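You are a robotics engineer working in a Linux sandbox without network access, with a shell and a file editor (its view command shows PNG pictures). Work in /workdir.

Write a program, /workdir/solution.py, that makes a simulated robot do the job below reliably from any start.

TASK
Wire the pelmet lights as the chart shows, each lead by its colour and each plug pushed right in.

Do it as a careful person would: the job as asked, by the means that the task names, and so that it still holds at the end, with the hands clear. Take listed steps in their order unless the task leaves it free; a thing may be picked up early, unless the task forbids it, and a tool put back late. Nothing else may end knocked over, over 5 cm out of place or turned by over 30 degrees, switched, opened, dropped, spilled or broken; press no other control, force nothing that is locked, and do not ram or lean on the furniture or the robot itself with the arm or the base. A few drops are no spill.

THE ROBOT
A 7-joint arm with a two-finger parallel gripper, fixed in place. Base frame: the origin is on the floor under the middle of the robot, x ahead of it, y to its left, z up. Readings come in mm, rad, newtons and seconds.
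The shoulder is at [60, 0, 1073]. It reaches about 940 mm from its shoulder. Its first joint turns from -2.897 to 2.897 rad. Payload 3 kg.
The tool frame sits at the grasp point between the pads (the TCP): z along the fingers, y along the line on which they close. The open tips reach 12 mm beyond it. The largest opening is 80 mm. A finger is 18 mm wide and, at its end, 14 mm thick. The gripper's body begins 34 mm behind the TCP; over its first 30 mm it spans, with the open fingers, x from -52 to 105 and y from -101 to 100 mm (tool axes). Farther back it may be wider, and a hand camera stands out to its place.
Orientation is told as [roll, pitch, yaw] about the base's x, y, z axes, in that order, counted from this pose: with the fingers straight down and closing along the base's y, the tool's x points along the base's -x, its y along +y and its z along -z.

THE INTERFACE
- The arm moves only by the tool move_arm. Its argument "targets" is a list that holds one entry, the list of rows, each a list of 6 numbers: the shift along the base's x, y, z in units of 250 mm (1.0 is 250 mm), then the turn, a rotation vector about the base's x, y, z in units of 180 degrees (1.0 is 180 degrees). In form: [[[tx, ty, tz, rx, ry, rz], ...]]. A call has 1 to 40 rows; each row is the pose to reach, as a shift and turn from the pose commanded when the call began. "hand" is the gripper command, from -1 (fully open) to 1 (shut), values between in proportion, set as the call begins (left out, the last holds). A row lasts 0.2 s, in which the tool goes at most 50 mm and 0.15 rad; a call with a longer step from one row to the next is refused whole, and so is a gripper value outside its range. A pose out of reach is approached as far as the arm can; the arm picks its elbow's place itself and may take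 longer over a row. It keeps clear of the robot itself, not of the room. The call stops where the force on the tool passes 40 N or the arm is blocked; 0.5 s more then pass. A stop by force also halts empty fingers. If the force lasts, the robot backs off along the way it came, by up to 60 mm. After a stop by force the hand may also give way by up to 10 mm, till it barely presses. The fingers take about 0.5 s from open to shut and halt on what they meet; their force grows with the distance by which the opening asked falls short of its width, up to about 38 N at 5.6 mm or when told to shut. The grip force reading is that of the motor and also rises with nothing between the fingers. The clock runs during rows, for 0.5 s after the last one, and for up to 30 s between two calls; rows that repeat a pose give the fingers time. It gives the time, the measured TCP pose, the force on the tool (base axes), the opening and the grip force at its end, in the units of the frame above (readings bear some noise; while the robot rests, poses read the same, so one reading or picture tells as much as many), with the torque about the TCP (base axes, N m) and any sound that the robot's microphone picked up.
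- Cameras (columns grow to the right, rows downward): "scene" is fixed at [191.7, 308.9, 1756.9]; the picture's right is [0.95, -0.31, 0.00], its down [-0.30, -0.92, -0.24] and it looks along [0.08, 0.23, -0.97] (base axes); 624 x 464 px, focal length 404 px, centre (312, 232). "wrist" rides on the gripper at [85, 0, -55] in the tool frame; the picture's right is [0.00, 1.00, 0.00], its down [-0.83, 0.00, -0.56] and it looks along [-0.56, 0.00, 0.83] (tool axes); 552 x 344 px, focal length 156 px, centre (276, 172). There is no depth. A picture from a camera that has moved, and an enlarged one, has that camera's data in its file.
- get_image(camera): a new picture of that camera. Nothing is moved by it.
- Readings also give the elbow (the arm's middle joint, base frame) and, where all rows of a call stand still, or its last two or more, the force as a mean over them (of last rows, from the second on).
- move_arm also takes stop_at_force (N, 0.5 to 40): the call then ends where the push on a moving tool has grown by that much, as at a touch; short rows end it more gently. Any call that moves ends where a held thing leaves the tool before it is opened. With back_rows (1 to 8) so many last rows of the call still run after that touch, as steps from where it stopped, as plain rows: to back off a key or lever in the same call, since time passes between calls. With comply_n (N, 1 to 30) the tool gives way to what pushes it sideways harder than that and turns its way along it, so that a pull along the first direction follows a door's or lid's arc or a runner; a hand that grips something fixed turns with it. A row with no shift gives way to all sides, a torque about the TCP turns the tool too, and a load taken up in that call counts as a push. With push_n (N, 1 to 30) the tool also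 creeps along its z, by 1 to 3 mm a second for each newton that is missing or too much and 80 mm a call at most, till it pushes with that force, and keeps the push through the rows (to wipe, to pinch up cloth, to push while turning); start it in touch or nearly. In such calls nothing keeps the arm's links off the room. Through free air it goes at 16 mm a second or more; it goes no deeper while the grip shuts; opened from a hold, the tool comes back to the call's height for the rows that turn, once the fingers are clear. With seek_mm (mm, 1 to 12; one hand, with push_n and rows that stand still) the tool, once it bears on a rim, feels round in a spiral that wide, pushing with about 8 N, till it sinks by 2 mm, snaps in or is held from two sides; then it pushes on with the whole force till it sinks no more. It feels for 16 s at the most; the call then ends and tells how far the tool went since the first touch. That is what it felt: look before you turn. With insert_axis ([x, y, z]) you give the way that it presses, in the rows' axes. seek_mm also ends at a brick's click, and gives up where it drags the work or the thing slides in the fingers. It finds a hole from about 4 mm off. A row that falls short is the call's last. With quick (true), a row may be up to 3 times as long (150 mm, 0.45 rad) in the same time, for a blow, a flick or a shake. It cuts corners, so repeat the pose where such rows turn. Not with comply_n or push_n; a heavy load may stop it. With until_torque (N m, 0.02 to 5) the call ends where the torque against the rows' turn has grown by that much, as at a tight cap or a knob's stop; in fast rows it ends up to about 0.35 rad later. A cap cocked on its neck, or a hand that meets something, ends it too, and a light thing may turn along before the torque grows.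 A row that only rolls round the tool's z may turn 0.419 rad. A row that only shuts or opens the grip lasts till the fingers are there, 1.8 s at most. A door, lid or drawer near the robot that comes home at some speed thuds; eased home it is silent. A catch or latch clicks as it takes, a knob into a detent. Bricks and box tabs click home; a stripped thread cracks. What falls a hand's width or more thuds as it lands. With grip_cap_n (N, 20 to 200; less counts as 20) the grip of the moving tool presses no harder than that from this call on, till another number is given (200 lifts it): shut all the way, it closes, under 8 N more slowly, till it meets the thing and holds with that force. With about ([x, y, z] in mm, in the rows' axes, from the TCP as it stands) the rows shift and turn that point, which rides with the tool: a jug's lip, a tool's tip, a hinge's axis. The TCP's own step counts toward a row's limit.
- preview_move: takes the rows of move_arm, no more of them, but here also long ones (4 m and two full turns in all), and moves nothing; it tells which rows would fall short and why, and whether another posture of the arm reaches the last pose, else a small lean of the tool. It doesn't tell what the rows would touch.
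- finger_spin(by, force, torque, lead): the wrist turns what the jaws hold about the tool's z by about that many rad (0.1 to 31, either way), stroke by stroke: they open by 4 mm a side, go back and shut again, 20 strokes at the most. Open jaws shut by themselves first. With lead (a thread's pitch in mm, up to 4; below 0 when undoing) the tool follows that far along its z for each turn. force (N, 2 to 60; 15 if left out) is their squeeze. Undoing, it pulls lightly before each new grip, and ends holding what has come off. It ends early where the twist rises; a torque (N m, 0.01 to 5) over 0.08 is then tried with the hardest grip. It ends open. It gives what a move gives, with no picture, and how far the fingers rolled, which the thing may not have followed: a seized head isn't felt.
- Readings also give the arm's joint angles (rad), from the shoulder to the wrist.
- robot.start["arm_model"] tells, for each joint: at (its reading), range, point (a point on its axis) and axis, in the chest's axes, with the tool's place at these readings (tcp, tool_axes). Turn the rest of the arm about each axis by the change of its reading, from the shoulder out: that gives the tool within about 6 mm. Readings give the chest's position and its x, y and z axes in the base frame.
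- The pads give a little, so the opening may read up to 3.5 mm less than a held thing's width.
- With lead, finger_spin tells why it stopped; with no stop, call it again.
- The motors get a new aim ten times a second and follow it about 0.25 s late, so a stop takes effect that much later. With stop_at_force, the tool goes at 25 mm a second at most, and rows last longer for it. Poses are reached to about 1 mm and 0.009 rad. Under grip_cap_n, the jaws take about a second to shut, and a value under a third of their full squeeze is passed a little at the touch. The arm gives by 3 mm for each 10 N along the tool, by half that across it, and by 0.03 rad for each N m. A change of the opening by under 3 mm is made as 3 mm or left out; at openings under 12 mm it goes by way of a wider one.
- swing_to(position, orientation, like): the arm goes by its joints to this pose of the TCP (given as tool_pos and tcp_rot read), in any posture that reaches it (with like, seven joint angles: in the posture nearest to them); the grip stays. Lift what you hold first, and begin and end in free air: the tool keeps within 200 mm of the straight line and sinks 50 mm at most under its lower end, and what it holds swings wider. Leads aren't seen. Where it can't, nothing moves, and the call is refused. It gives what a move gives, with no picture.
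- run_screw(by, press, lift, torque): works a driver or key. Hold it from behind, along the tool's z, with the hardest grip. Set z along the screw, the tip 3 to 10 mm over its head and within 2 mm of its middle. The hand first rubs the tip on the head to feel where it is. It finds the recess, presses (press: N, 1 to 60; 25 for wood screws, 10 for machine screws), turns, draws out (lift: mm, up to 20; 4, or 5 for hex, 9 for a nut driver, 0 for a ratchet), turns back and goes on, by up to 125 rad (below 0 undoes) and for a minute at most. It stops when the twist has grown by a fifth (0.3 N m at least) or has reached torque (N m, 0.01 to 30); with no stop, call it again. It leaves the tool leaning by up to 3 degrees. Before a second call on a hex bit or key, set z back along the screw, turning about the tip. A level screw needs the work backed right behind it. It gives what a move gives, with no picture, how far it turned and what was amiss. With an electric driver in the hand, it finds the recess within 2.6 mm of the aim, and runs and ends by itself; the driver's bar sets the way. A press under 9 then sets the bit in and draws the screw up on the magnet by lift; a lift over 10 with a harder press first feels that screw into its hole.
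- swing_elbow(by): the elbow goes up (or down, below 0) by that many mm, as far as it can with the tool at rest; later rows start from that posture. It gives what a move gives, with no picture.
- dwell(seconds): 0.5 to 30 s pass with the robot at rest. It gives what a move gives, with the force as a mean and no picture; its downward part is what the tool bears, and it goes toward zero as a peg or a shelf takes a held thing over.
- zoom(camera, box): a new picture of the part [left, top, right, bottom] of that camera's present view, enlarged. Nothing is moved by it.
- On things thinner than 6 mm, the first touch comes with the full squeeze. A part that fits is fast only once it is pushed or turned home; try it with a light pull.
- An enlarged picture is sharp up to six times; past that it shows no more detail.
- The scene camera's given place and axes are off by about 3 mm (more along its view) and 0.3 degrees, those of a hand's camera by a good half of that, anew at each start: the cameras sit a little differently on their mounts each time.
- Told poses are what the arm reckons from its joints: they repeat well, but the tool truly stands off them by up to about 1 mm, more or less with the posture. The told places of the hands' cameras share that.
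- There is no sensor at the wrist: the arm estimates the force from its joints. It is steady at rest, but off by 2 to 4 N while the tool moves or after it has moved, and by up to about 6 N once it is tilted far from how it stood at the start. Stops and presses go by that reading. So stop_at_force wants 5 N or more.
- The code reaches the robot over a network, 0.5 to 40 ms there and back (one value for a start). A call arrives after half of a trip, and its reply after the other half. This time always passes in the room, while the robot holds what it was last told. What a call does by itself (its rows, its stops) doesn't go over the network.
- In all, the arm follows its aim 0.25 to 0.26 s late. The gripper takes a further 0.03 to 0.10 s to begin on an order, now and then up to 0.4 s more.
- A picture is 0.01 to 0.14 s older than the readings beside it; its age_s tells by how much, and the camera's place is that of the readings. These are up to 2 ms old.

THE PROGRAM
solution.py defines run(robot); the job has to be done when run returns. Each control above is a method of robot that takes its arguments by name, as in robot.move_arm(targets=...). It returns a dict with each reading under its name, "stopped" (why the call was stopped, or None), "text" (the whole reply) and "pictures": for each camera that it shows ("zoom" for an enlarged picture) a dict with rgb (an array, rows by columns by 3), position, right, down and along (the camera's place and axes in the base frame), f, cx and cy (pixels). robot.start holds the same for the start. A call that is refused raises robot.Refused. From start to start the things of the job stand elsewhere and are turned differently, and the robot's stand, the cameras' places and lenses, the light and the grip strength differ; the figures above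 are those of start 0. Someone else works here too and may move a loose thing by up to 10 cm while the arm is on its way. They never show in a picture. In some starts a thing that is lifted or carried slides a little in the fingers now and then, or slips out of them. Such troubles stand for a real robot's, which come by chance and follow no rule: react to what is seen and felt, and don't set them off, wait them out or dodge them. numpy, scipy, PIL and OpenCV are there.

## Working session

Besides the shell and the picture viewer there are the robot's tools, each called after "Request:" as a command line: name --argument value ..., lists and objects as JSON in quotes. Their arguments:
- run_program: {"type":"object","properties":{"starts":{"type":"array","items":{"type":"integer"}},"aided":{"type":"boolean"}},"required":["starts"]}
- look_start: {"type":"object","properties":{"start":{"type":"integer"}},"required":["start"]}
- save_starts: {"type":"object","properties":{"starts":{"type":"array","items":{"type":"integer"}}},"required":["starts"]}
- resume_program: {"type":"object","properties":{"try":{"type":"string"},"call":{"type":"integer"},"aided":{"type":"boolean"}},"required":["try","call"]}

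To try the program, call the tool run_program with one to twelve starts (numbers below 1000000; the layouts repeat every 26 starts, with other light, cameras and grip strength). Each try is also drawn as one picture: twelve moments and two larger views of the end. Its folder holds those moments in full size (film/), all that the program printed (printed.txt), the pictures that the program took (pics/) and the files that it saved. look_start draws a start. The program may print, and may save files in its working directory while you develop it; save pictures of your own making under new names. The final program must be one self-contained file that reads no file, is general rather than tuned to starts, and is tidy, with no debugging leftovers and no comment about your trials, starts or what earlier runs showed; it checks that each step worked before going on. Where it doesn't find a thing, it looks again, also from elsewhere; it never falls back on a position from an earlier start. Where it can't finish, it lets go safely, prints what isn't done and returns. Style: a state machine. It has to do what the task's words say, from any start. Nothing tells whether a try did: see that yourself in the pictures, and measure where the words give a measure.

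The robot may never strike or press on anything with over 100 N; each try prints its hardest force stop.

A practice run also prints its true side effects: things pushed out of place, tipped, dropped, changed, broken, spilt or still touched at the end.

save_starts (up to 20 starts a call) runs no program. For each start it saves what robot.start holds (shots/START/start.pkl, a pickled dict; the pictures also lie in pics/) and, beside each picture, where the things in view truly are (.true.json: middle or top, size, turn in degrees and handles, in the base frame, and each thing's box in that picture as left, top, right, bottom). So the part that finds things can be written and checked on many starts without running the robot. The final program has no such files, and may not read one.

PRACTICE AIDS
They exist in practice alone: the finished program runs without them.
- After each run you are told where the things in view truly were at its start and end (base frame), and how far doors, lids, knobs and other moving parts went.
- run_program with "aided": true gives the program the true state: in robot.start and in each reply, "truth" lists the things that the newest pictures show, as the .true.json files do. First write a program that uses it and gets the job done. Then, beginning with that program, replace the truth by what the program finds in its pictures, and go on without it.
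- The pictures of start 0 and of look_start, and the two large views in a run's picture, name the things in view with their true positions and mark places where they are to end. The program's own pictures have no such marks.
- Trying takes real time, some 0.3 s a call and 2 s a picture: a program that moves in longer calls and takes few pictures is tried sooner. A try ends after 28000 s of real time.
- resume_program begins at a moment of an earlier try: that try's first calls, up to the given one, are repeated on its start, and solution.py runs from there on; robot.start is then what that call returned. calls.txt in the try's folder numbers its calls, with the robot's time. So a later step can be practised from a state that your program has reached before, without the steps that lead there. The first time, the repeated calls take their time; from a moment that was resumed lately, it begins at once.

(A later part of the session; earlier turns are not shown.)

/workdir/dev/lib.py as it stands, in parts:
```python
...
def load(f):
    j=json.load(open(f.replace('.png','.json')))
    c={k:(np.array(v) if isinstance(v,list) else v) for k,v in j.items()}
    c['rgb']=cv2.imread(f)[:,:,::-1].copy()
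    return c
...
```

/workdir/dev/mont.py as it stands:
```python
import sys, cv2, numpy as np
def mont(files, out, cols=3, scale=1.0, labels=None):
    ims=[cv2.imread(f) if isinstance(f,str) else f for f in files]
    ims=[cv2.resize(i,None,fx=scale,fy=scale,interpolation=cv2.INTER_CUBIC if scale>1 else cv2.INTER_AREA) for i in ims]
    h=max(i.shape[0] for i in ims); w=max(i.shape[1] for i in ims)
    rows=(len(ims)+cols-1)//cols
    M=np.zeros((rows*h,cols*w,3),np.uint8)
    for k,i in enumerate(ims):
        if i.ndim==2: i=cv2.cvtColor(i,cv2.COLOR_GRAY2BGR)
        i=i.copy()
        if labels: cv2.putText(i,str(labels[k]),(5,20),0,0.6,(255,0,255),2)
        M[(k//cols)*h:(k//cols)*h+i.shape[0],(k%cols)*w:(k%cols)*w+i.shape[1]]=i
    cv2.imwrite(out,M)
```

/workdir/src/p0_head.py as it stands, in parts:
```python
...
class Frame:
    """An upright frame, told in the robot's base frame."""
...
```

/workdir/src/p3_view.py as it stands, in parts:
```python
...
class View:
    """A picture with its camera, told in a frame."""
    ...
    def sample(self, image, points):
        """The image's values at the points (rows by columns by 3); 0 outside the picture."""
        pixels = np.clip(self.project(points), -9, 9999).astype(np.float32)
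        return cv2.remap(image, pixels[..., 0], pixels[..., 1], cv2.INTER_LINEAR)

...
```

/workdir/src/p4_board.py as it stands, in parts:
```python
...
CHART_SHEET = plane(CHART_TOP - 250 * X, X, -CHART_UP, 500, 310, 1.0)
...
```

Request:
run_program --starts '[12,24,7,8,3,25]'

```text
start 12: the program ran to its end; ended at 18 s after 12 calls; force stops 0; side effects: none; picture: runs/009_start12/film.png
truly, at the start (base frame, mm): black lead middle [551.0, 633.0, 743.0]; black plug middle [404.0, 660.0, 747.0], turned -164.0 degrees; black plug middle [405.0, 706.0, 747.0], turned 160.0 degrees; red lead middle [19.0, 541.0, 743.0]; red plug middle [159.0, 466.0, 747.0], turned 82.0 degrees; red plug middle [175.0, 509.0, 747.0], turned -115.0 degrees; blue lead middle [476.0, 484.0, 743.0]; blue plug middle [323.0, 441.0, 747.0], turned -92.0 degrees; blue plug middle [317.0, 487.0, 747.0], turned -77.0 degrees; yellow lead middle [199.0, 536.0, 743.0]; yellow plug middle [356.0, 524.0, 747.0], turned -167.0 degrees; yellow plug middle [353.0, 570.0, 747.0], turned -177.0 degrees
truly, at the end (base frame, mm): black lead middle [551.0, 633.0, 743.0]; black plug middle [404.0, 660.0, 747.0], turned -164.0 degrees; black plug middle [405.0, 706.0, 747.0], turned 160.0 degrees; red lead middle [19.0, 541.0, 743.0]; red plug middle [159.0, 466.0, 747.0], turned 82.0 degrees; red plug middle [175.0, 509.0, 747.0], turned -115.0 degrees; blue lead middle [476.0, 484.0, 743.0]; blue plug middle [323.0, 441.0, 747.0], turned -92.0 degrees; blue plug middle [317.0, 487.0, 747.0], turned -77.0 degrees; yellow lead middle [199.0, 536.0, 743.0]; yellow plug middle [356.0, 524.0, 747.0], turned -167.0 degrees; yellow plug middle [353.0, 570.0, 747.0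], turned -177.0 degrees; wiring chart middle [275.0, 859.0, 1013.0], turned 0.0 degrees
board [271.79182315 684.24909589 740.        ] -0.0008406228054930857 2.3748724460601807
None
(array([3.52051468, 1.05164354, 0.61359053]), np.float64(-0.003516564734123593))
FRAME [275.313220622824, 685.2977796339691, 740.6135905343052, -0.004357187539616679]
None
17.6 23.94942879676819

start 24: the program ran to its end; ended at 18 s after 12 calls; force stops 0; side effects: none; picture: runs/009_start24/film.png
truly, at the start (base frame, mm): black lead middle [795.0, 113.0, 743.0]; black plug middle [674.0, 216.0, 747.0], turned -111.0 degrees; black plug middle [708.0, 246.0, 747.0], turned 43.0 degrees; red lead middle [336.0, 438.0, 743.0]; red plug middle [381.0, 285.0, 747.0], turned 59.0 degrees; red plug middle [423.0, 305.0, 747.0], turned -133.0 degrees; blue lead middle [612.0, 38.0, 743.0]; blue plug middle [492.0, 142.0, 747.0], turned -148.0 degrees; blue plug middle [527.0, 173.0, 747.0], turned -134.0 degrees; yellow lead middle [370.0, 537.0, 744.0]; yellow plug middle [464.0, 422.0, 747.0], turned 130.0 degrees; yellow plug middle [503.0, 446.0, 747.0], turned 123.0 degrees
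truly, at the end (base frame, mm): black lead middle [795.0, 113.0, 743.0]; black plug middle [674.0, 216.0, 747.0], turned -111.0 degrees; black plug middle [708.0, 246.0, 747.0], turned 43.0 degrees; red lead middle [336.0, 438.0, 743.0]; red plug middle [381.0, 285.0, 747.0], turned 59.0 degrees; red plug middle [423.0, 305.0, 747.0], turned -133.0 degrees; blue lead middle [612.0, 38.0, 743.0]; blue plug middle [492.0, 142.0, 747.0], turned -148.0 degrees; blue plug middle [527.0, 173.0, 747.0], turned -134.0 degrees; yellow lead middle [370.0, 537.0, 744.0]; yellow plug middle [464.0, 422.0, 747.0], turned 130.0 degrees; yellow plug middle [503.0, 446.0, 747.0], turned 123.0 degrees; wiring chart middle [720.0, 485.0, 1013.0], turned -45.0 degrees
board [612.93144934 357.53176119 740.        ] -0.7825779566667427 2.286604404449463
['blue', 'black', 'black', 'red', 'blue', 'yellow', 'red', 'yellow']
(array([-2.96524542, -3.44469354,  2.34944757]), np.float64(-0.0030788475532750876))
FRAME [608.3999121681918, 357.17995892030865, 742.3494475740634, -0.7856568042200177]
None
17.9 28.044074773788452

start 7: the program ran to its end; ended at 18 s after 12 calls; force stops 0; side effects: none; picture: runs/009_start7/film.png
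truly, at the start (base frame, mm): black lead middle [583.0, 584.0, 743.0]; black plug middle [435.0, 572.0, 747.0], turned -127.0 degrees; black plug middle [423.0, 616.0, 747.0], turned -180.0 degrees; red lead middle [29.0, 509.0, 743.0]; red plug middle [171.0, 439.0, 747.0], turned -72.0 degrees; red plug middle [187.0, 482.0, 747.0], turned -121.0 degrees; blue lead middle [509.0, 485.0, 742.0]; blue plug middle [366.0, 526.0, 747.0], turned -168.0 degrees; blue plug middle [371.0, 572.0, 747.0], turned 136.0 degrees; yellow lead middle [15.0, 561.0, 744.0]; yellow plug middle [171.0, 574.0, 747.0], turned 89.0 degrees; yellow plug middle [166.0, 619.0, 747.0], turned 116.0 degrees
truly, at the end (base frame, mm): black lead middle [583.0, 584.0, 743.0]; black plug middle [435.0, 572.0, 747.0], turned -127.0 degrees; black plug middle [423.0, 616.0, 747.0], turned -180.0 degrees; red lead middle [29.0, 509.0, 743.0]; red plug middle [171.0, 439.0, 747.0], turned -72.0 degrees; red plug middle [187.0, 482.0, 747.0], turned -121.0 degrees; blue lead middle [509.0, 485.0, 742.0]; blue plug middle [366.0, 526.0, 747.0], turned -168.0 degrees; blue plug middle [371.0, 572.0, 747.0], turned 136.0 degrees; yellow lead middle [15.0, 561.0, 744.0]; yellow plug middle [171.0, 574.0, 747.0], turned 89.0 degrees; yellow plug middle [166.0, 619.0, 747.0], turned 116.0 degrees; wiring chart middle [325.0, 809.0, 1013.0], turned 0.0 degrees
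board [326.59555001 638.62152868 740.        ] 0.003812450991712292 2.1921401023864746
None
(array([-1.72162014, -4.57077635,  1.13871548]), np.float64(-0.007082519773817823))
FRAME [324.8913682064119, 634.044221975739, 741.138715481289, -0.003270068782105531]
None
17.8 28.87783455848694

start 8: the program ran to its end; ended at 24 s after 14 calls; force stops 0; side effects: none; picture: runs/009_start8/film.png
truly, at the start (base frame, mm): black lead middle [535.0, 571.0, 743.0]; black plug middle [391.0, 503.0, 747.0], turned -46.0 degrees; black plug middle [378.0, 547.0, 747.0], turned 109.0 degrees; red lead middle [74.0, 322.0, 743.0]; red plug middle [232.0, 360.0, 747.0], turned -159.0 degrees; red plug middle [212.0, 392.0, 747.0], turned 23.0 degrees; blue lead middle [519.0, 283.0, 740.0]; blue plug middle [362.0, 311.0, 747.0], turned 41.0 degrees; blue plug middle [377.0, 354.0, 747.0], turned 70.0 degrees; yellow lead middle [113.0, 391.0, 744.0]; yellow plug middle [246.0, 481.0, 747.0], turned 0.0 degrees; yellow plug middle [215.0, 507.0, 747.0], turned -68.0 degrees; wiring chart middle [325.0, 759.0, 1013.0], turned 0.0 degrees
truly, at the end (base frame, mm): black lead middle [535.0, 571.0, 743.0]; black plug middle [391.0, 503.0, 747.0], turned -46.0 degrees; black plug middle [378.0, 547.0, 747.0], turned 109.0 degrees; red lead middle [74.0, 322.0, 743.0]; red plug middle [232.0, 360.0, 747.0], turned -159.0 degrees; red plug middle [212.0, 392.0, 747.0], turned 23.0 degrees; blue lead middle [519.0, 283.0, 740.0]; blue plug middle [362.0, 311.0, 747.0], turned 41.0 degrees; blue plug middle [377.0, 354.0, 747.0], turned 70.0 degrees; yellow lead middle [113.0, 391.0, 744.0]; yellow plug middle [246.0, 481.0, 747.0], turned 0.0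 degrees; yellow plug middle [215.0, 507.0, 747.0], turned -68.0 degrees; wiring chart middle [325.0, 759.0, 1013.0], turned 0.0 degrees
board [325.22123885 583.90293938 740.        ] 0.010320046360144471 2.3921782970428467
None
(array([ 0.75397463, -1.00620924,  1.59946385]), np.float64(-0.012474799669839677))
FRAME [325.98555727290403, 582.9045646439135, 741.5994638487897, -0.002154753309695206]
['blue', 'black', 'black', 'red', 'blue', 'yellow', 'red', 'yellow']
23.9 35.66439890861511

start 3: the program ran to its end; ended at 18 s after 12 calls; force stops 0; side effects: none; picture: runs/009_start3/film.png
truly, at the start (base frame, mm): black lead middle [580.0, 122.0, 743.0]; black plug middle [585.0, 285.0, 747.0], turned 66.0 degrees; black plug middle [625.0, 262.0, 747.0], turned -14.0 degrees; red lead middle [413.0, 560.0, 743.0]; red plug middle [436.0, 402.0, 747.0], turned -177.0 degrees; red plug middle [480.0, 415.0, 747.0], turned -164.0 degrees; blue lead middle [572.0, 27.0, 743.0]; blue plug middle [533.0, 182.0, 747.0], turned 172.0 degrees; blue plug middle [579.0, 186.0, 747.0], turned -163.0 degrees; yellow lead middle [568.0, 539.0, 743.0]; yellow plug middle [532.0, 383.0, 747.0], turned 173.0 degrees; yellow plug middle [578.0, 380.0, 747.0], turned 18.0 degrees; fir board middle [515.0, -195.0, 824.0], turned -90.0 degrees; heart board middle [575.0, -195.0, 824.0], turned -90.0 degrees; heart board middle [515.0, -265.0, 824.0], turned -90.0 degrees; heart board middle [635.0, -195.0, 824.0], turned -90.0 degrees
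truly, at the end (base frame, mm): black lead middle [580.0, 122.0, 743.0]; black plug middle [585.0, 285.0, 747.0], turned 66.0 degrees; black plug middle [625.0, 262.0, 747.0], turned -14.0 degrees; red lead middle [413.0, 560.0, 743.0]; red plug middle [436.0, 402.0, 747.0], turned -177.0 degrees; red plug middle [480.0, 415.0, 747.0], turned -164.0 degrees; blue lead middle [572.0, 27.0, 743.0]; blue plug middle [533.0, 182.0, 747.0], turned 172.0 degrees; blue plug middle [579.0, 186.0, 747.0], turned -163.0 degrees; yellow lead middle [568.0, 539.0, 743.0]; yellow plug middle [532.0, 383.0, 747.0], turned 173.0 degrees; yellow plug middle [578.0, 380.0, 747.0], turned 18.0 degrees; wiring chart middle [860.0, 317.0, 1013.0], turned -89.0 degrees
board [683.25110928 321.35109262 740.        ] -1.5685973214789843 2.324483871459961
None
(array([-2.70981387, -5.3970186 ,  0.97293594]), np.float64(-0.0025914191236302542))
FRAME [677.8481448345592, 324.0490318777194, 740.9729359359005, -1.5711887406026146]
['blue', 'black', 'black', 'red', 'blue', 'yellow', 'red', 'yellow']
17.8 27.614386081695557

start 25: the program ran to its end; ended at 18 s after 12 calls; force stops 0; side effects: none; picture: runs/009_start25/film.png
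truly, at the start (base frame, mm): black lead middle [525.0, 399.0, 743.0]; black plug middle [365.0, 400.0, 747.0], turned -71.0 degrees; black plug middle [372.0, 446.0, 747.0], turned 83.0 degrees; red lead middle [98.0, 392.0, 743.0]; red plug middle [224.0, 295.0, 747.0], turned 72.0 degrees; red plug middle [247.0, 335.0, 747.0], turned -118.0 degrees; blue lead middle [599.0, 303.0, 743.0]; blue plug middle [440.0, 288.0, 747.0], turned -102.0 degrees; blue plug middle [442.0, 334.0, 747.0], turned -87.0 degrees; yellow lead middle [113.0, 533.0, 743.0]; yellow plug middle [229.0, 424.0, 747.0], turned -127.0 degrees; yellow plug middle [255.0, 462.0, 747.0], turned 78.0 degrees; wiring chart middle [325.0, 709.0, 1013.0], turned 0.0 degrees
truly, at the end (base frame, mm): black lead middle [525.0, 399.0, 743.0]; black plug middle [365.0, 400.0, 747.0], turned -71.0 degrees; black plug middle [372.0, 446.0, 747.0], turned 83.0 degrees; red lead middle [98.0, 392.0, 743.0]; red plug middle [224.0, 295.0, 747.0], turned 72.0 degrees; red plug middle [247.0, 335.0, 747.0], turned -118.0 degrees; blue lead middle [599.0, 303.0, 743.0]; blue plug middle [440.0, 288.0, 747.0], turned -102.0 degrees; blue plug middle [442.0, 334.0, 747.0], turned -87.0 degrees; yellow lead middle [113.0, 533.0, 743.0]; yellow plug middle [229.0, 424.0, 747.0], turned -127.0 degrees; yellow plug middle [255.0, 462.0, 747.0], turned 78.0 degrees; wiring chart middle [325.0, 709.0, 1013.0], turned 0.0 degrees
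board [330.73991975 538.55608611 740.        ] 0.004287825626588704 1.8829686641693115
None
(array([-6.2717762 , -8.28162535,  3.44824403]), np.float64(-0.0019540278137723183))
FRAME [324.5037112565737, 530.2476446856057, 743.4482440339189, 0.0023337978128163857]
['blue', 'black', 'black', 'red', 'blue', 'yellow', 'red', 'yellow']
17.6 24.6258544921875
```

```bash
cd /workdir; for d in $(ls -d runs/* | tail -6); do echo $d; cat $d/printed.txt; done
```

```text
runs/009_start12
board [271.79182315 684.24909589 740.        ] -0.0008406228054930857 2.3748724460601807
None
(array([3.52051468, 1.05164354, 0.61359053]), np.float64(-0.003516564734123593))
FRAME [275.313220622824, 685.2977796339691, 740.6135905343052, -0.004357187539616679]
None
17.6 23.94942879676819
runs/009_start24
board [612.93144934 357.53176119 740.        ] -0.7825779566667427 2.286604404449463
['blue', 'black', 'black', 'red', 'blue', 'yellow', 'red', 'yellow']
(array([-2.96524542, -3.44469354,  2.34944757]), np.float64(-0.0030788475532750876))
FRAME [608.3999121681918, 357.17995892030865, 742.3494475740634, -0.7856568042200177]
None
17.9 28.044074773788452
runs/009_start25
board [330.73991975 538.55608611 740.        ] 0.004287825626588704 1.8829686641693115
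None
(array([-6.2717762 , -8.28162535,  3.44824403]), np.float64(-0.0019540278137723183))
FRAME [324.5037112565737, 530.2476446856057, 743.4482440339189, 0.0023337978128163857]
['blue', 'black', 'black', 'red', 'blue', 'yellow', 'red', 'yellow']
17.6 24.6258544921875
runs/009_start3
board [683.25110928 321.35109262 740.        ] -1.5685973214789843 2.324483871459961
None
(array([-2.70981387, -5.3970186 ,  0.97293594]), np.float64(-0.0025914191236302542))
FRAME [677.8481448345592, 324.0490318777194, 740.9729359359005, -1.5711887406026146]
['blue', 'black', 'black', 'red', 'blue', 'yellow', 'red', 'yellow']
17.8 27.614386081695557
runs/009_start7
board [326.59555001 638.62152868 740.        ] 0.003812450991712292 2.1921401023864746
None
(array([-1.72162014, -4.57077635,  1.13871548]), np.float64(-0.007082519773817823))
FRAME [324.8913682064119, 634.044221975739, 741.138715481289, -0.003270068782105531]
None
17.8 28.87783455848694
runs/009_start8
board [325.22123885 583.90293938 740.        ] 0.010320046360144471 2.3921782970428467
None
(array([ 0.75397463, -1.00620924,  1.59946385]), np.float64(-0.012474799669839677))
FRAME [325.98555727290403, 582.9045646439135, 741.5994638487897, -0.002154753309695206]
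['blue', 'black', 'black', 'red', 'blue', 'yellow', 'red', 'yellow']
23.9 35.66439890861511
```

```bash
cd /workdir && cat > dev/dl.py <<'E'
import sys,json,glob,pickle,time,re,os
sys.path.insert(0,'/workdir/dev')
from mont import mont
exec(''.join(open(f).read() for f in sorted(glob.glob('/workdir/src/p[0-9]*.py'))))
def pic(f):
    j=json.load(open(f.replace('.png','.json')))
    c={k:(np.array(v) if isinstance(v,list) else v) for k,v in j.items()}
    c['rgb']=cv2.imread(f)[:,:,::-1].copy()
    return c
def frame_of(d):
    m=re.search(r'FRAME (\[.*\])',open(d+'/printed.txt').read()); v=json.loads(m.group(1)); return Frame(v[:3],v[3])
def pics(d): return sorted(glob.glob(d+'/pics/*.png'))
E
python3 - <<'E'
exec(open('/workdir/dev/dl.py').read())
ims=[];ch=[]
for s in (12,24,7):
    d=f'runs/009_start{s}'; F=frame_of(d); P=pics(d); print([os.path.basename(p) for p in P])
    ims+=[P[-5],P[-2],P[-3]]
    for p in (P[2],P[-4]):
        v=View(pic(p),F); ch.append(v.sample(v.rgb,CHART_SHEET)[:,:,::-1])
mont(ims,'dev/m0.png',3,1.1); mont(ch,'dev/m1.png',3)
E
```

```text
['000_scene.png', '000_wrist.png', '001_zoom.png', '004_wrist.png', '006_wrist.png', '009_zoom.png', '011_zoom.png', '014_zoom.png', '015_zoom.png']
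['000_scene.png', '000_wrist.png', '001_zoom.png', '004_wrist.png', '006_wrist.png', '009_zoom.png', '011_zoom.png', '014_zoom.png', '015_zoom.png']
['000_scene.png', '000_wrist.png', '001_zoom.png', '004_wrist.png', '006_wrist.png', '009_zoom.png', '011_zoom.png', '014_zoom.png', '015_zoom.png']
```

View /workdir/dev/m0.png

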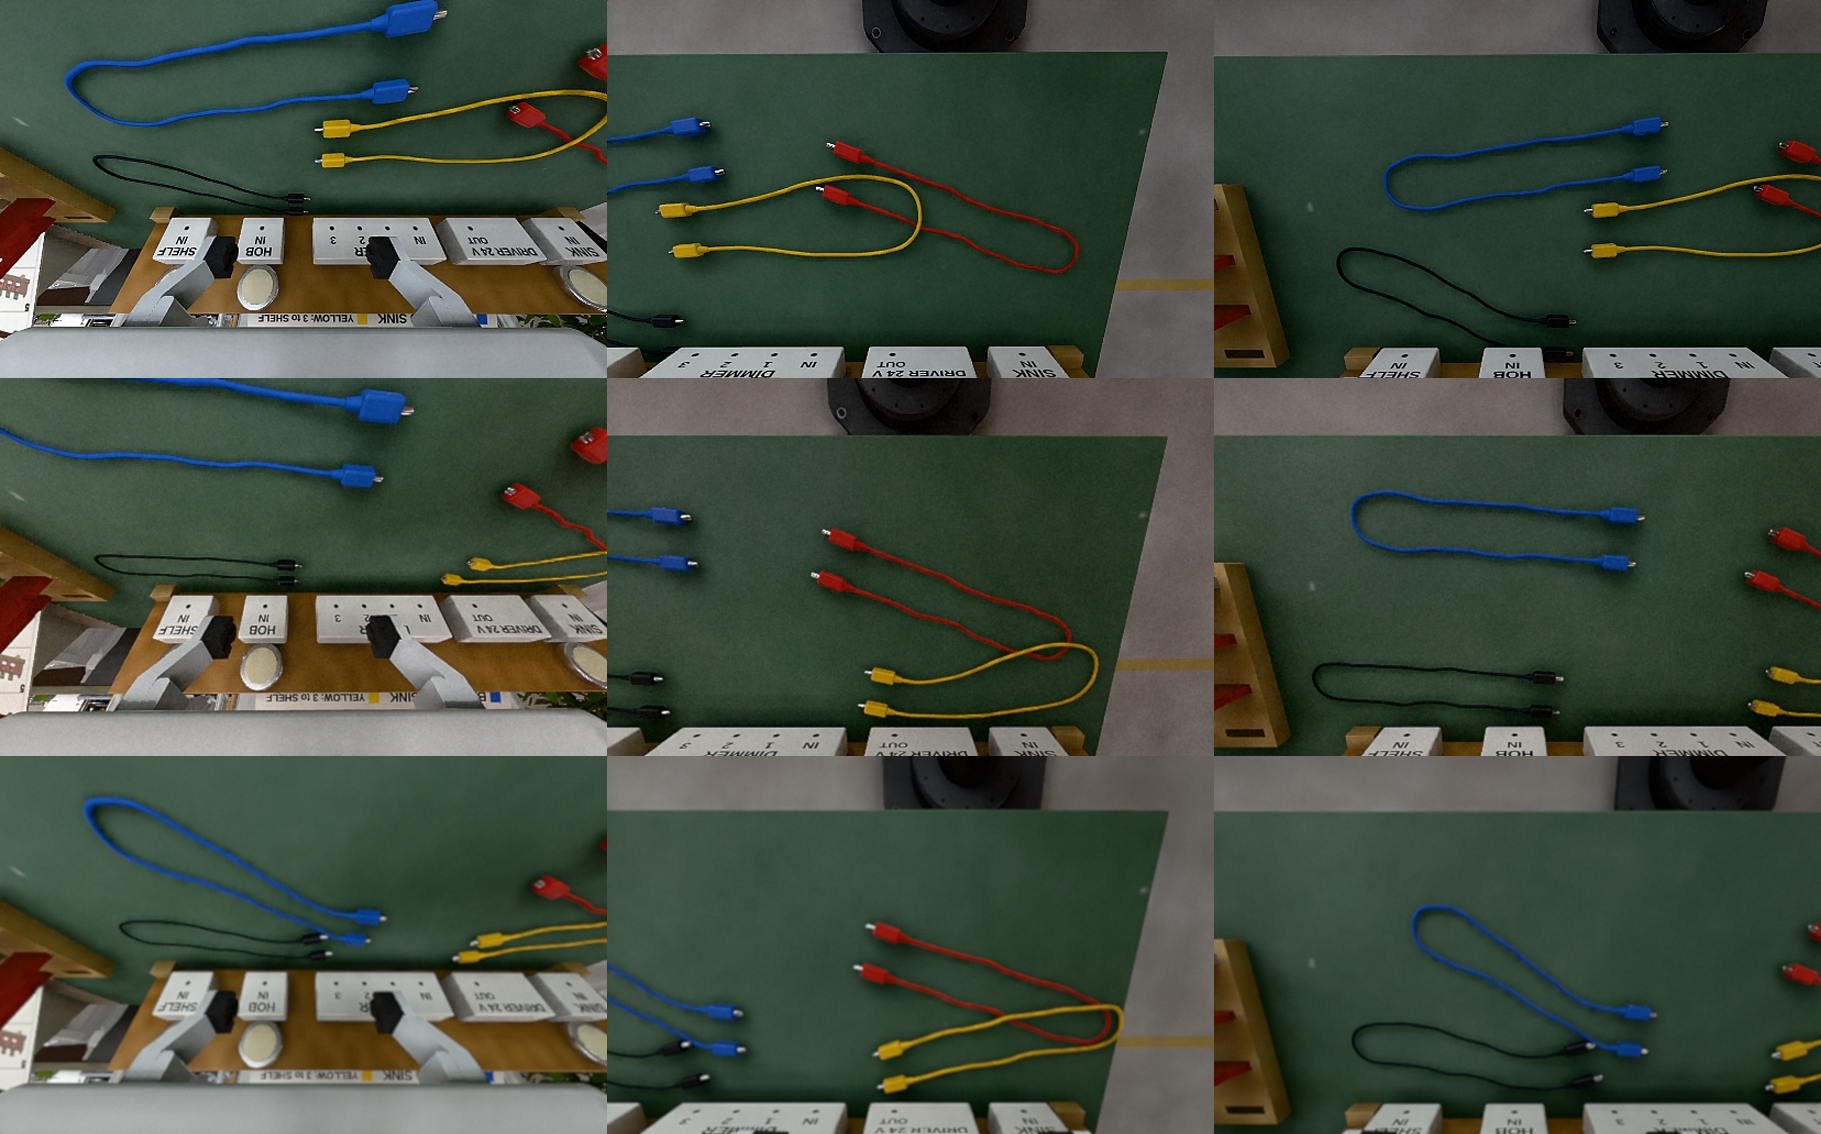

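View /workdir/dev/m1.png

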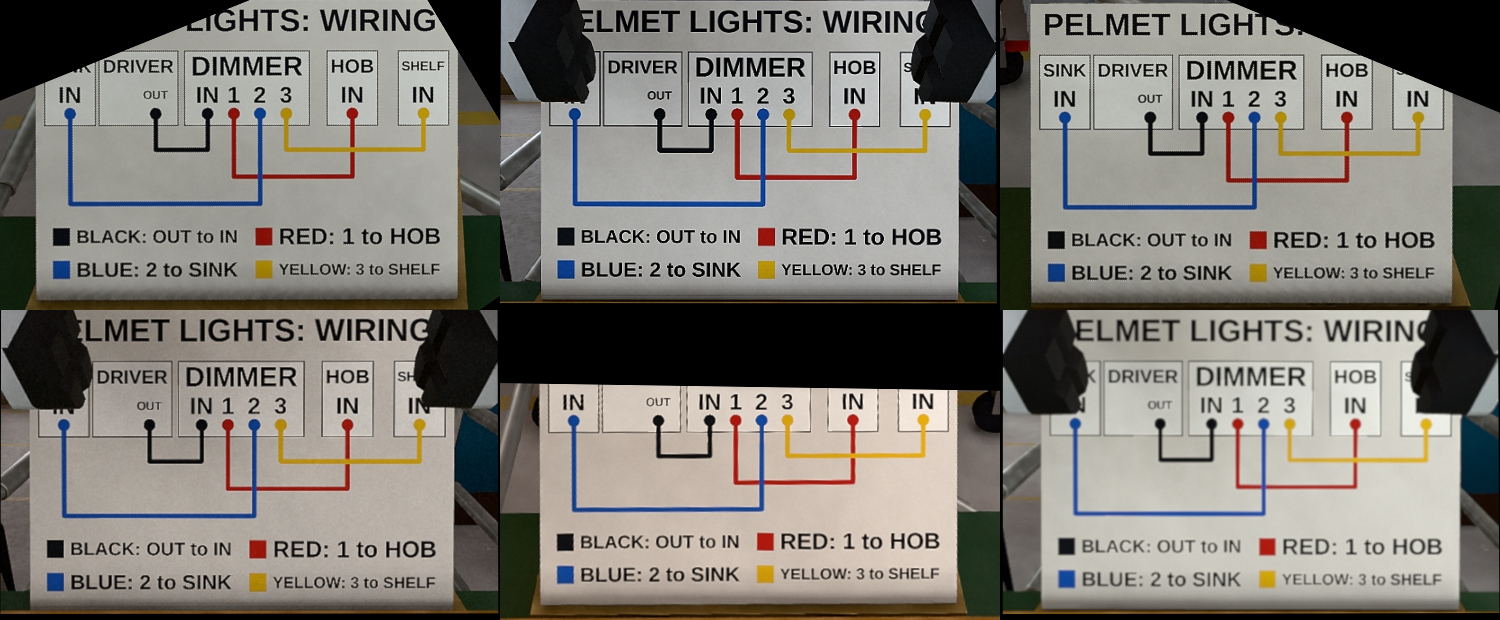

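```bash
cd /workdir && ls -la . src dev && cat build.sh && cat src/p0_head.py
```

```text
.:
total 68
drwxr-xr-x  9 agent agent  4096 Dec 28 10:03 .
drwxr-xr-x 22 root  root   4096 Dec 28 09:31 ..
drwxr-xr-x  2 agent agent  4096 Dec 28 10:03 __pycache__
-rwxr-xr-x  1 agent agent   188 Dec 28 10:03 build.sh
drwxr-xr-x  3 agent agent  4096 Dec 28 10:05 dev
drwxr-xr-x  2 agent agent  4096 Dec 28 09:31 pics
drwxr-xr-x 13 agent agent  4096 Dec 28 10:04 runs
drwxr-xr-x 28 agent agent  4096 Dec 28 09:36 shots
-rw-r--r--  1 agent agent 25670 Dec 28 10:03 solution.py
drwxr-xr-x  2 agent agent  4096 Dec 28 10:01 src
drwxr-xr-x  3 agent agent  4096 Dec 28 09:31 start0

dev:
total 7600
drwxr-xr-x 3 agent agent    4096 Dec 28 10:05 .
drwxr-xr-x 9 agent agent    4096 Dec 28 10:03 ..
drwxr-xr-x 2 agent agent    4096 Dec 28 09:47 __pycache__
-rw-r--r-- 1 agent agent    2589 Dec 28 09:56 bf.py
-rw-r--r-- 1 agent agent    2246 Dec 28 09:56 boards.json
-rw-r--r-- 1 agent agent     837 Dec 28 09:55 colstat.py
-rw-r--r-- 1 agent agent     560 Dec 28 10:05 dl.py
-rw-r--r-- 1 agent agent    1013 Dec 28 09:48 geo.py
-rw-r--r-- 1 agent agent     896 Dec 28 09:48 geo2.py
-rw-r--r-- 1 agent agent    1577 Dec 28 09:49 geo3.py
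-rw-r--r-- 1 agent agent    2274 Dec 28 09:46 lib.py
-rw-r--r-- 1 agent agent 2612555 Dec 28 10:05 m0.png
-rw-r--r-- 1 agent agent 1347257 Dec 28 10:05 m1.png
-rw-r--r-- 1 agent agent 3741817 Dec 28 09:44 m2.png
-rw-r--r-- 1 agent agent     703 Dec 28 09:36 mont.py
-rw-r--r-- 1 agent agent    1157 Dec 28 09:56 plugstat.py
-rw-r--r-- 1 agent agent     622 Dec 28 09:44 starts.py
-rw-r--r-- 1 agent agent     522 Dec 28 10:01 t_chart.py
-rw-r--r-- 1 agent agent     886 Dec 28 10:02 t_chart2.py
-rw-r--r-- 1 agent agent    1009 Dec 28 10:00 t_ik.py
-rw-r--r-- 1 agent agent     851 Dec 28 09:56 trueboards.json
-rw-r--r-- 1 agent agent    1139 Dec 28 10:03 x1.py

src:
total 40
drwxr-xr-x 2 agent agent 4096 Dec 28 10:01 .
drwxr-xr-x 9 agent agent 4096 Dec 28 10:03 ..
-rw-r--r-- 1 agent agent 3996 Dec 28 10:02 p0_head.py
-rw-r--r-- 1 agent agent 5912 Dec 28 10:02 p1_room.py
-rw-r--r-- 1 agent agent 6086 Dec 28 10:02 p2_arm.py
-rw-r--r-- 1 agent agent 2401 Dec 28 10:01 p3_view.py
-rw-r--r-- 1 agent agent 6136 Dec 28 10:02 p4_board.py
#!/bin/bash
# usage: build.sh [experiment file]
cd /workdir; cat src/p[0-9]*.py > solution.py
[ -n "$1" ] && cat "$1" >> solution.py
python3 -m py_compile solution.py && wc -l solution.py
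"""Wire the pelmet lights as the chart shows.

A state machine finds the board, measures its sockets and reads the chart. It then surveys the table
again and again, and each time either plugs in one plug or lays a lead where its plug can be taken.

Lengths are in mm, angles in rad. Once the board is found, everything is in the board's frame: the
origin lies on the table under the middle of the sockets' faces, x runs along the board (to the right
as one faces it), y into it, z up.
"""
from dataclasses import dataclass, field, replace

import cv2
import numpy as np
from scipy.optimize import least_squares, minimize
from scipy.spatial.transform import Rotation

rad = np.radians
X, Y, Z = np.eye(3)
COLOURS = ("black", "red", "blue", "yellow")

# The board as it is built. Its place and each socket are measured before use.
BENCH_HEIGHT = 740.0
MODULES = ((-343, -277), (-250, -130), (-99, 99), (152, 218), (277, 343))
SOCKET_NAMES = ("SINK", "OUT", "IN", "1", "2", "3", "HOB", "SHELF")
SOCKETS = np.array([[x, 0.0, 50.0] for x in (-310, -160, -69, -23, 23, 69, 185, 310)])
LAMPS = (-310, 185, 310)
CHART_FOOT, CHART_TOP = np.array([0.0, 72, 140]), np.array([0.0, 228, 405])

# A plug, along its axis from the middle of its body: shoulder, pin tip, end of the strain relief.
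SHOULDER, PIN_TIP, RELIEF_END = 14.0, 24.0, -24.0
PLUG_HALF_WIDTH = 7.0

# The grip for plugging in: the hand leans back from the pin, so that it passes over the modules' top
# edge while its camera, which trails behind, still clears the table.
LEAN = rad(25)
GRIP_BEHIND_MIDDLE = 4.0
FACING = np.pi / 2


class Trouble(Exception):
    """A step did not work; the state machine recovers and goes on."""


# ---------------------------------------------------------------------------------------- geometry

def wrap(angle):
    return (angle + np.pi) % (2 * np.pi) - np.pi


def unit(v):
    return v / np.linalg.norm(v, axis=-1, keepdims=True)


def towards(angle):
    """Level unit vector(s) of a heading."""
    return np.stack([np.cos(angle), np.sin(angle), np.zeros_like(angle)], -1)


def grid(*axes):
    """All combinations of the given values, one to a row."""
    return np.stack(np.meshgrid(*axes, indexing="ij"), -1).reshape(-1, len(axes)).astype(float)


class Frame:
    """An upright frame, told in the robot's base frame."""

    def __init__(self, origin=(0, 0, 0), yaw=0.0):
        self.origin, self.yaw = np.array(origin, float), float(yaw)
        self.axes = Rotation.from_euler("z", yaw).as_matrix()

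    def to_base(self, points):
        return self.origin + points @ self.axes.T

    def from_base(self, points):
        return (np.asarray(points, float) - self.origin) @ self.axes

    def moved(self, shift, turn):
        return Frame(self.to_base(np.asarray(shift, float)), self.yaw + turn)


FINGERS_DOWN = np.diag([-1.0, 1.0, -1.0])


@dataclass(frozen=True, eq=False)
class Pose:
    """The hand's pose. It faces along `heading` with the camera behind it, leans back by `lean`
    and is rolled about the heading by `roll`."""
    at: np.ndarray
    heading: float
    lean: float = 0.0
    roll: float = 0.0

    @property
    def axes(self):
        return Rotation.from_euler("ZXY", [self.heading, self.roll, -self.lean]).as_matrix() @ FINGERS_DOWN

    @staticmethod
    def from_axes(at, axes):
        heading, roll, pitch = Rotation.from_matrix(axes @ FINGERS_DOWN).as_euler("ZXY")
        return Pose(at, heading, -pitch, roll)

    def shifted(self, by):
        return replace(self, at=self.at + by)

    def at_height(self, z):
        return replace(self, at=np.r_[self.at[:2], z])

    def line_to(self, other, step, turn):
        """Poses from here (left out) to `other`, at most `step` and `turn` apart."""
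        a, b = (np.r_[p.at, p.heading, p.lean, p.roll] for p in (self, other))
        n = int(np.ceil(max(np.linalg.norm((b - a)[:3]) / step, np.linalg.norm((b - a)[3:]) / turn, 1)))
        return [Pose(v[:3], *v[3:]) for v in np.linspace(a, b, n + 1)[1:]]
```

```bash
cd /workdir && cat src/p1_room.py src/p2_arm.py
```

```text
# ------------------------------------------------------------------------- what the arm could hit

def block_edges(bottom, top, spacing=6.0):
    """Points along the edges of a block, given by four corners of each of two opposite faces."""
    bottom, top = np.array(bottom, float), np.array(top, float)
    pairs = [*zip(bottom, top), *zip(bottom, np.roll(bottom, 1, 0)), *zip(top, np.roll(top, 1, 0))]
    return np.vstack([np.linspace(a, b, 2 + int(np.linalg.norm(b - a) / spacing)) for a, b in pairs])


def slab(x0, x1, y0, y1, z):
    return [(x0, y0, z), (x1, y0, z), (x1, y1, z), (x0, y1, z)]


def hand_body():
    """The gripper's body, the box on its front and the camera behind it (tool frame)."""
    camera = [(96, -48), (111, -69), (89, -84), (74, -62)]
    return np.vstack([
        block_edges(slab(-14, 14, -101, 100, -35), slab(-21, 21, -103, 102, -45)),
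        block_edges(slab(-21, 21, -103, 102, -45), slab(-26, 26, -103, 102, -95), 10),
        block_edges(slab(-21, 21, 30, 102, -95), slab(-21, 21, 30, 102, -126), 12),
        block_edges(slab(-52, -28, -17, 17, -44), slab(-52, -28, -17, 17, -86)),
        block_edges([(x, -14, z) for x, z in camera], [(x, 14, z) for x, z in camera])])


HAND_BODY = hand_body()
FINGER = np.vstack([block_edges(slab(-9.5, 9.5, 0, 14, 12.5), slab(-9.5, 9.5, 0, 15, -8)),
                    block_edges(slab(-9.5, 9.5, 0, 15, -8), slab(-11, 11, 5, 27, -35))])


def fingertip_height(lean):
    """The TCP's height when the fingertips touch the table."""
    return 12.5 * np.cos(lean) + 9.5 * abs(np.sin(lean))


class Room:
    """The board, the chart, the neighbouring workplace and the plugs that are in, as boxes."""

    def __init__(self):
        self.boxes = [(x0, 0, 30, x1, 40, 102) for x0, x1 in MODULES]
        self.boxes += [(x - 32, 21, 102, x + 32, 40, 165) for x in LAMPS]
        self.boxes += [(-397, 36, 0, 397, 300, 167), (-390, 15, 0, -345, 40, 28), (345, 15, 0, 390, 40, 28)]
        steps = np.linspace(CHART_FOOT, CHART_TOP, 7)
        self.boxes += [(-220, a[1] - 12, 0, 220, 300, b[2] + 10) for a, b in zip(steps, steps[1:])]
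        self.boxes += [(455, -330, 0, 1000, 300, 200)]
        self.plugs_in = {}

    def distance(self, points):
        """How far each point is from the nearest box (below 0 inside one)."""
        boxes = np.array(self.boxes + [(x - 8, -42, z - 9, x + 8, 0, z + 9) for x, _, z in self.plugs_in.values()])
        out = np.maximum(boxes[:, :3] - points[:, None], points[:, None] - boxes[:, 3:])
        return (np.linalg.norm(np.maximum(out, 0), axis=2) + np.minimum(out.max(2), 0)).min(1)

    def hand_clearance(self, pose, opening):
        finger = FINGER + opening / 2 * Y
        points = pose.at + np.vstack([HAND_BODY, finger, finger * [1, -1, 1]]) @ pose.axes.T
        return min(self.distance(points).min(), points[:len(HAND_BODY), 2].min())


class Kinematics:
    """The arm's joints, from the model that the robot gives (base frame)."""

    def __init__(self, start):
        model, chest = start["arm_model"], np.array(start["chest position"])
        self.rest, self.limits = np.array(model["at"]), np.array(model["range"])
        self.points, self.joint_axes = chest + model["point"], unit(np.array(model["axis"]))
        self.tcp, self.tool_axes = chest + model["tcp"], np.array(model["tool_axes"]).T
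        self.shoulder = self.points[0]

    def forward(self, joints):
        """The TCP, the tool's axes, and a point and the axis of each joint."""
        turns = Rotation.from_rotvec(self.joint_axes * (joints - self.rest)[:, None]).as_matrix()
        turn, shift, points, axes = np.eye(3), np.zeros(3), [], []
        for point, axis, step in zip(self.points, self.joint_axes, turns):
            points.append(turn @ point + shift)
            axes.append(turn @ axis)
            shift, turn = shift + turn @ (point - step @ point), turn @ step
        return turn @ self.tcp + shift, turn @ self.tool_axes, np.array(points), np.array(axes)

    def bearing(self, at):
        return np.arctan2(*(at - self.shoulder)[1::-1])

    def wrist_turn(self, at, heading):
        """The heading as seen from the shoulder, counted within the range of the last joint."""
        middle = -self.limits[6].mean()
        return middle + wrap(heading - self.bearing(at) - middle)

    def solve(self, at, axes):
        """Joint angles for a pose, elbow up and clear of the joints' ends; None if there are none."""
        heading = Pose.from_axes(at, axes).heading
        joints = np.array([self.bearing(at), 0.4, 0, 2.0, 0, 0.8, -self.wrist_turn(at, heading)])
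        low, high = self.limits[:, 0] + 0.08, self.limits[:, 1] - 0.08
        low[3] = 0.75
        for n in range(30):
            tcp, tool, points, joint_axes = self.forward(joints)
            error = np.r_[(at - tcp) / 300, Rotation.from_matrix(axes @ tool.T).as_rotvec()]
            if n > 7 and np.linalg.norm(error) < 0.003:
                return joints
            jacobian = np.vstack([np.cross(joint_axes, tcp - points).T / 300, joint_axes.T])
            inverse = jacobian.T @ np.linalg.inv(jacobian @ jacobian.T + 1e-3 * np.eye(6))
            elbow_up = -joints * [0, 0, 0.6, 0, 0.05, 0, 0] * (n < 7)
            step = inverse @ error + elbow_up - inverse @ (jacobian @ elbow_up)
            joints = np.clip(joints + step / max(1, np.abs(step).max() / 0.5), low, high)
        return None

    def link_balls(self, joints):
        """Middles and radii of balls that cover the wrist and the forearm."""
        tcp, tool, points, axes = self.forward(joints)
        wrist, elbow = points[5], points[3]
        middles = [tcp - d * tool[:, 2] for d in (135, 190, 250)]
        middles += [wrist + d * axes[5] for d in (-70, 0, 70)]
        middles += [wrist + t * (elbow - wrist) for t in (0.25, 0.5, 0.75)]
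        return np.array(middles), np.array([50, 52, 55, 62, 62, 62, 95, 80, 70])


# ------------------------------------------------------------------------------------------ the arm

def tool_in_base(reading):
    axes = Rotation.from_euler("xyz", reading["tcp_rot"]).as_matrix() @ FINGERS_DOWN
    return np.array(reading["tool_pos"]), axes


class Arm:
    """Moves the hand to poses in the working frame, by ways that keep clear of the room."""

    def __init__(self, robot):
        self.robot, self.kinematics, self.room = robot, Kinematics(robot.start), Room()
        self.frame = Frame()
        self.reading = robot.start
        self.opening = robot.start["opening"]
        self.aim = tool_in_base(self.reading)

    def _to_pose(self, at, axes):
        return self.unwound(Pose.from_axes(self.frame.from_base(at), self.frame.axes.T @ axes))

    def _to_base(self, pose):
        return self.frame.to_base(pose.at), self.frame.axes @ pose.axes

    @property
    def pose(self):
        """The pose last commanded."""
        return self._to_pose(*self.aim)

    @property
    def measured(self):
        return self._to_pose(*tool_in_base(self.reading))

    def unwound(self, pose):
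        """The same pose, its heading counted so that a straight way to it stays in the wrist's range."""
        at = self.frame.to_base(pose.at)
        turn = self.kinematics.wrist_turn(at, pose.heading + self.frame.yaw)
        middle = self.kinematics.bearing(self.frame.origin)
        return replace(pose, heading=middle + wrap(self.kinematics.bearing(at) - middle) + turn - self.frame.yaw)

    def posture(self, pose):
        """Joint angles that reach the pose with the links clear of the room, or None."""
        joints = self.kinematics.solve(*self._to_base(pose))
        if joints is None:
            return None
        middles, radii = self.kinematics.link_balls(joints)
        return joints if (self.room.distance(self.frame.from_base(middles)) - radii).min() > 8 else None

    def fits(self, pose, opening, margin=4.0):
        return self.room.hand_clearance(pose, opening) > margin and self.posture(pose) is not None

    def way_is_clear(self, poses, opening, margin=3.0):
        poses = [self.unwound(p) for p in poses]
        legs = list(zip(poses, poses[1:]))
        return (all(self.room.hand_clearance(p, opening) > margin for a, b in legs for p in a.line_to(b, 12, 0.1))
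                and all(self.posture(p) is not None for a, b in legs for p in a.line_to(b, 70, 0.45)))

    def way_to(self, goal, opening, start=None, height=110.0):
        """Waypoints to the goal: up, away from the board as far as the turn needs, across, and down."""
        start = start or self.pose
        for back, up in ((0, 0), (60, 0), (110, 0), (150, 0), (150, 70), (190, 0), (190, 150), (240, 150)):
            ends = [replace(p, at=np.r_[p.at[0], min(p.at[1], -back), max(p.at[2], height + up)])
                    for p in (start, goal)]
            way = [start.at_height(ends[0].at[2]), *ends, goal.at_height(ends[1].at[2]), goal]
            if self.way_is_clear([start, *way], opening):
                return way
        return None

    def _call(self, rows, opening=None, **options):
        if opening is not None:
            self.opening, options["hand"] = opening, 1 - opening / 40
        self.reading = self.robot.move_arm(targets=[[[float(v) for v in row] for row in rows]], **options)
        return self.reading["stopped"]

    def move(self, *poses, step=40.0, turn=0.13, **options):
        """Go through the poses in straight lines. Gives the reason if the robot stopped early."""
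        corners = [self.pose] + [self.unwound(p) for p in poses]
        path = [self._to_base(p) for a, b in zip(corners, corners[1:]) for p in a.line_to(b, step, turn)]
        path.append(path[-1])
        for first in range(0, len(path), 40):
            part, (at, axes) = path[first:first + 40], self.aim
            rows = [np.r_[(p - at) / 250, Rotation.from_matrix(a @ axes.T).as_rotvec() / np.pi] for p, a in part]
            stopped = self._call(rows, **options)
            options.pop("opening", None)
            self.aim = part[-1]
            short = np.linalg.norm(self.aim[0] - self.reading["tool_pos"]) > 12
            if stopped or short:
                self.aim = tool_in_base(self.reading)
                return stopped or "the arm fell short"
        return None

    def go(self, *poses, **options):
        stopped = self.move(*poses, **options)
        if stopped:
            raise Trouble(stopped)

    def travel(self, goal, height=110.0, **options):
        way = self.way_to(goal, max(self.reading["opening"], options.get("opening", 0)), height=height)
        if way is None:
            raise Trouble("there is no clear way for the hand")
        self.go(*way, **options)

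    def feel(self, goal, force, step=2.0):
        """Go slowly towards the goal. True if something was touched on the way."""
        return self.move(goal, step=step, stop_at_force=force) is not None

    def set_opening(self, opening):
        """Gives the opening that the fingers came to."""
        self._call(np.zeros((3, 6)), opening)
        return self.reading["opening"]

    def look(self, at=None, camera="wrist"):
        """A new picture, enlarged to the points `at` if they are given."""
        if at is None:
            return View(self.robot.get_image(camera=camera)["pictures"][camera], self.frame)
        box = self.camera(camera).box_around(at)
        return View(self.robot.zoom(camera=camera, box=box)["pictures"]["zoom"], self.frame)

    def camera(self, name="wrist"):
        """The camera's first picture, with the camera placed where it is now."""
        picture = dict(self.robot.start["pictures"][name])
        if name == "wrist":
            (first_at, first_axes), (at, axes) = tool_in_base(self.robot.start), tool_in_base(self.reading)
            turn = axes @ first_axes.T
            picture.update({key: turn @ picture[key] for key in ("right", "down", "along")},
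                           position=at + turn @ (picture["position"] - first_at))
        return View(picture, self.frame)
```

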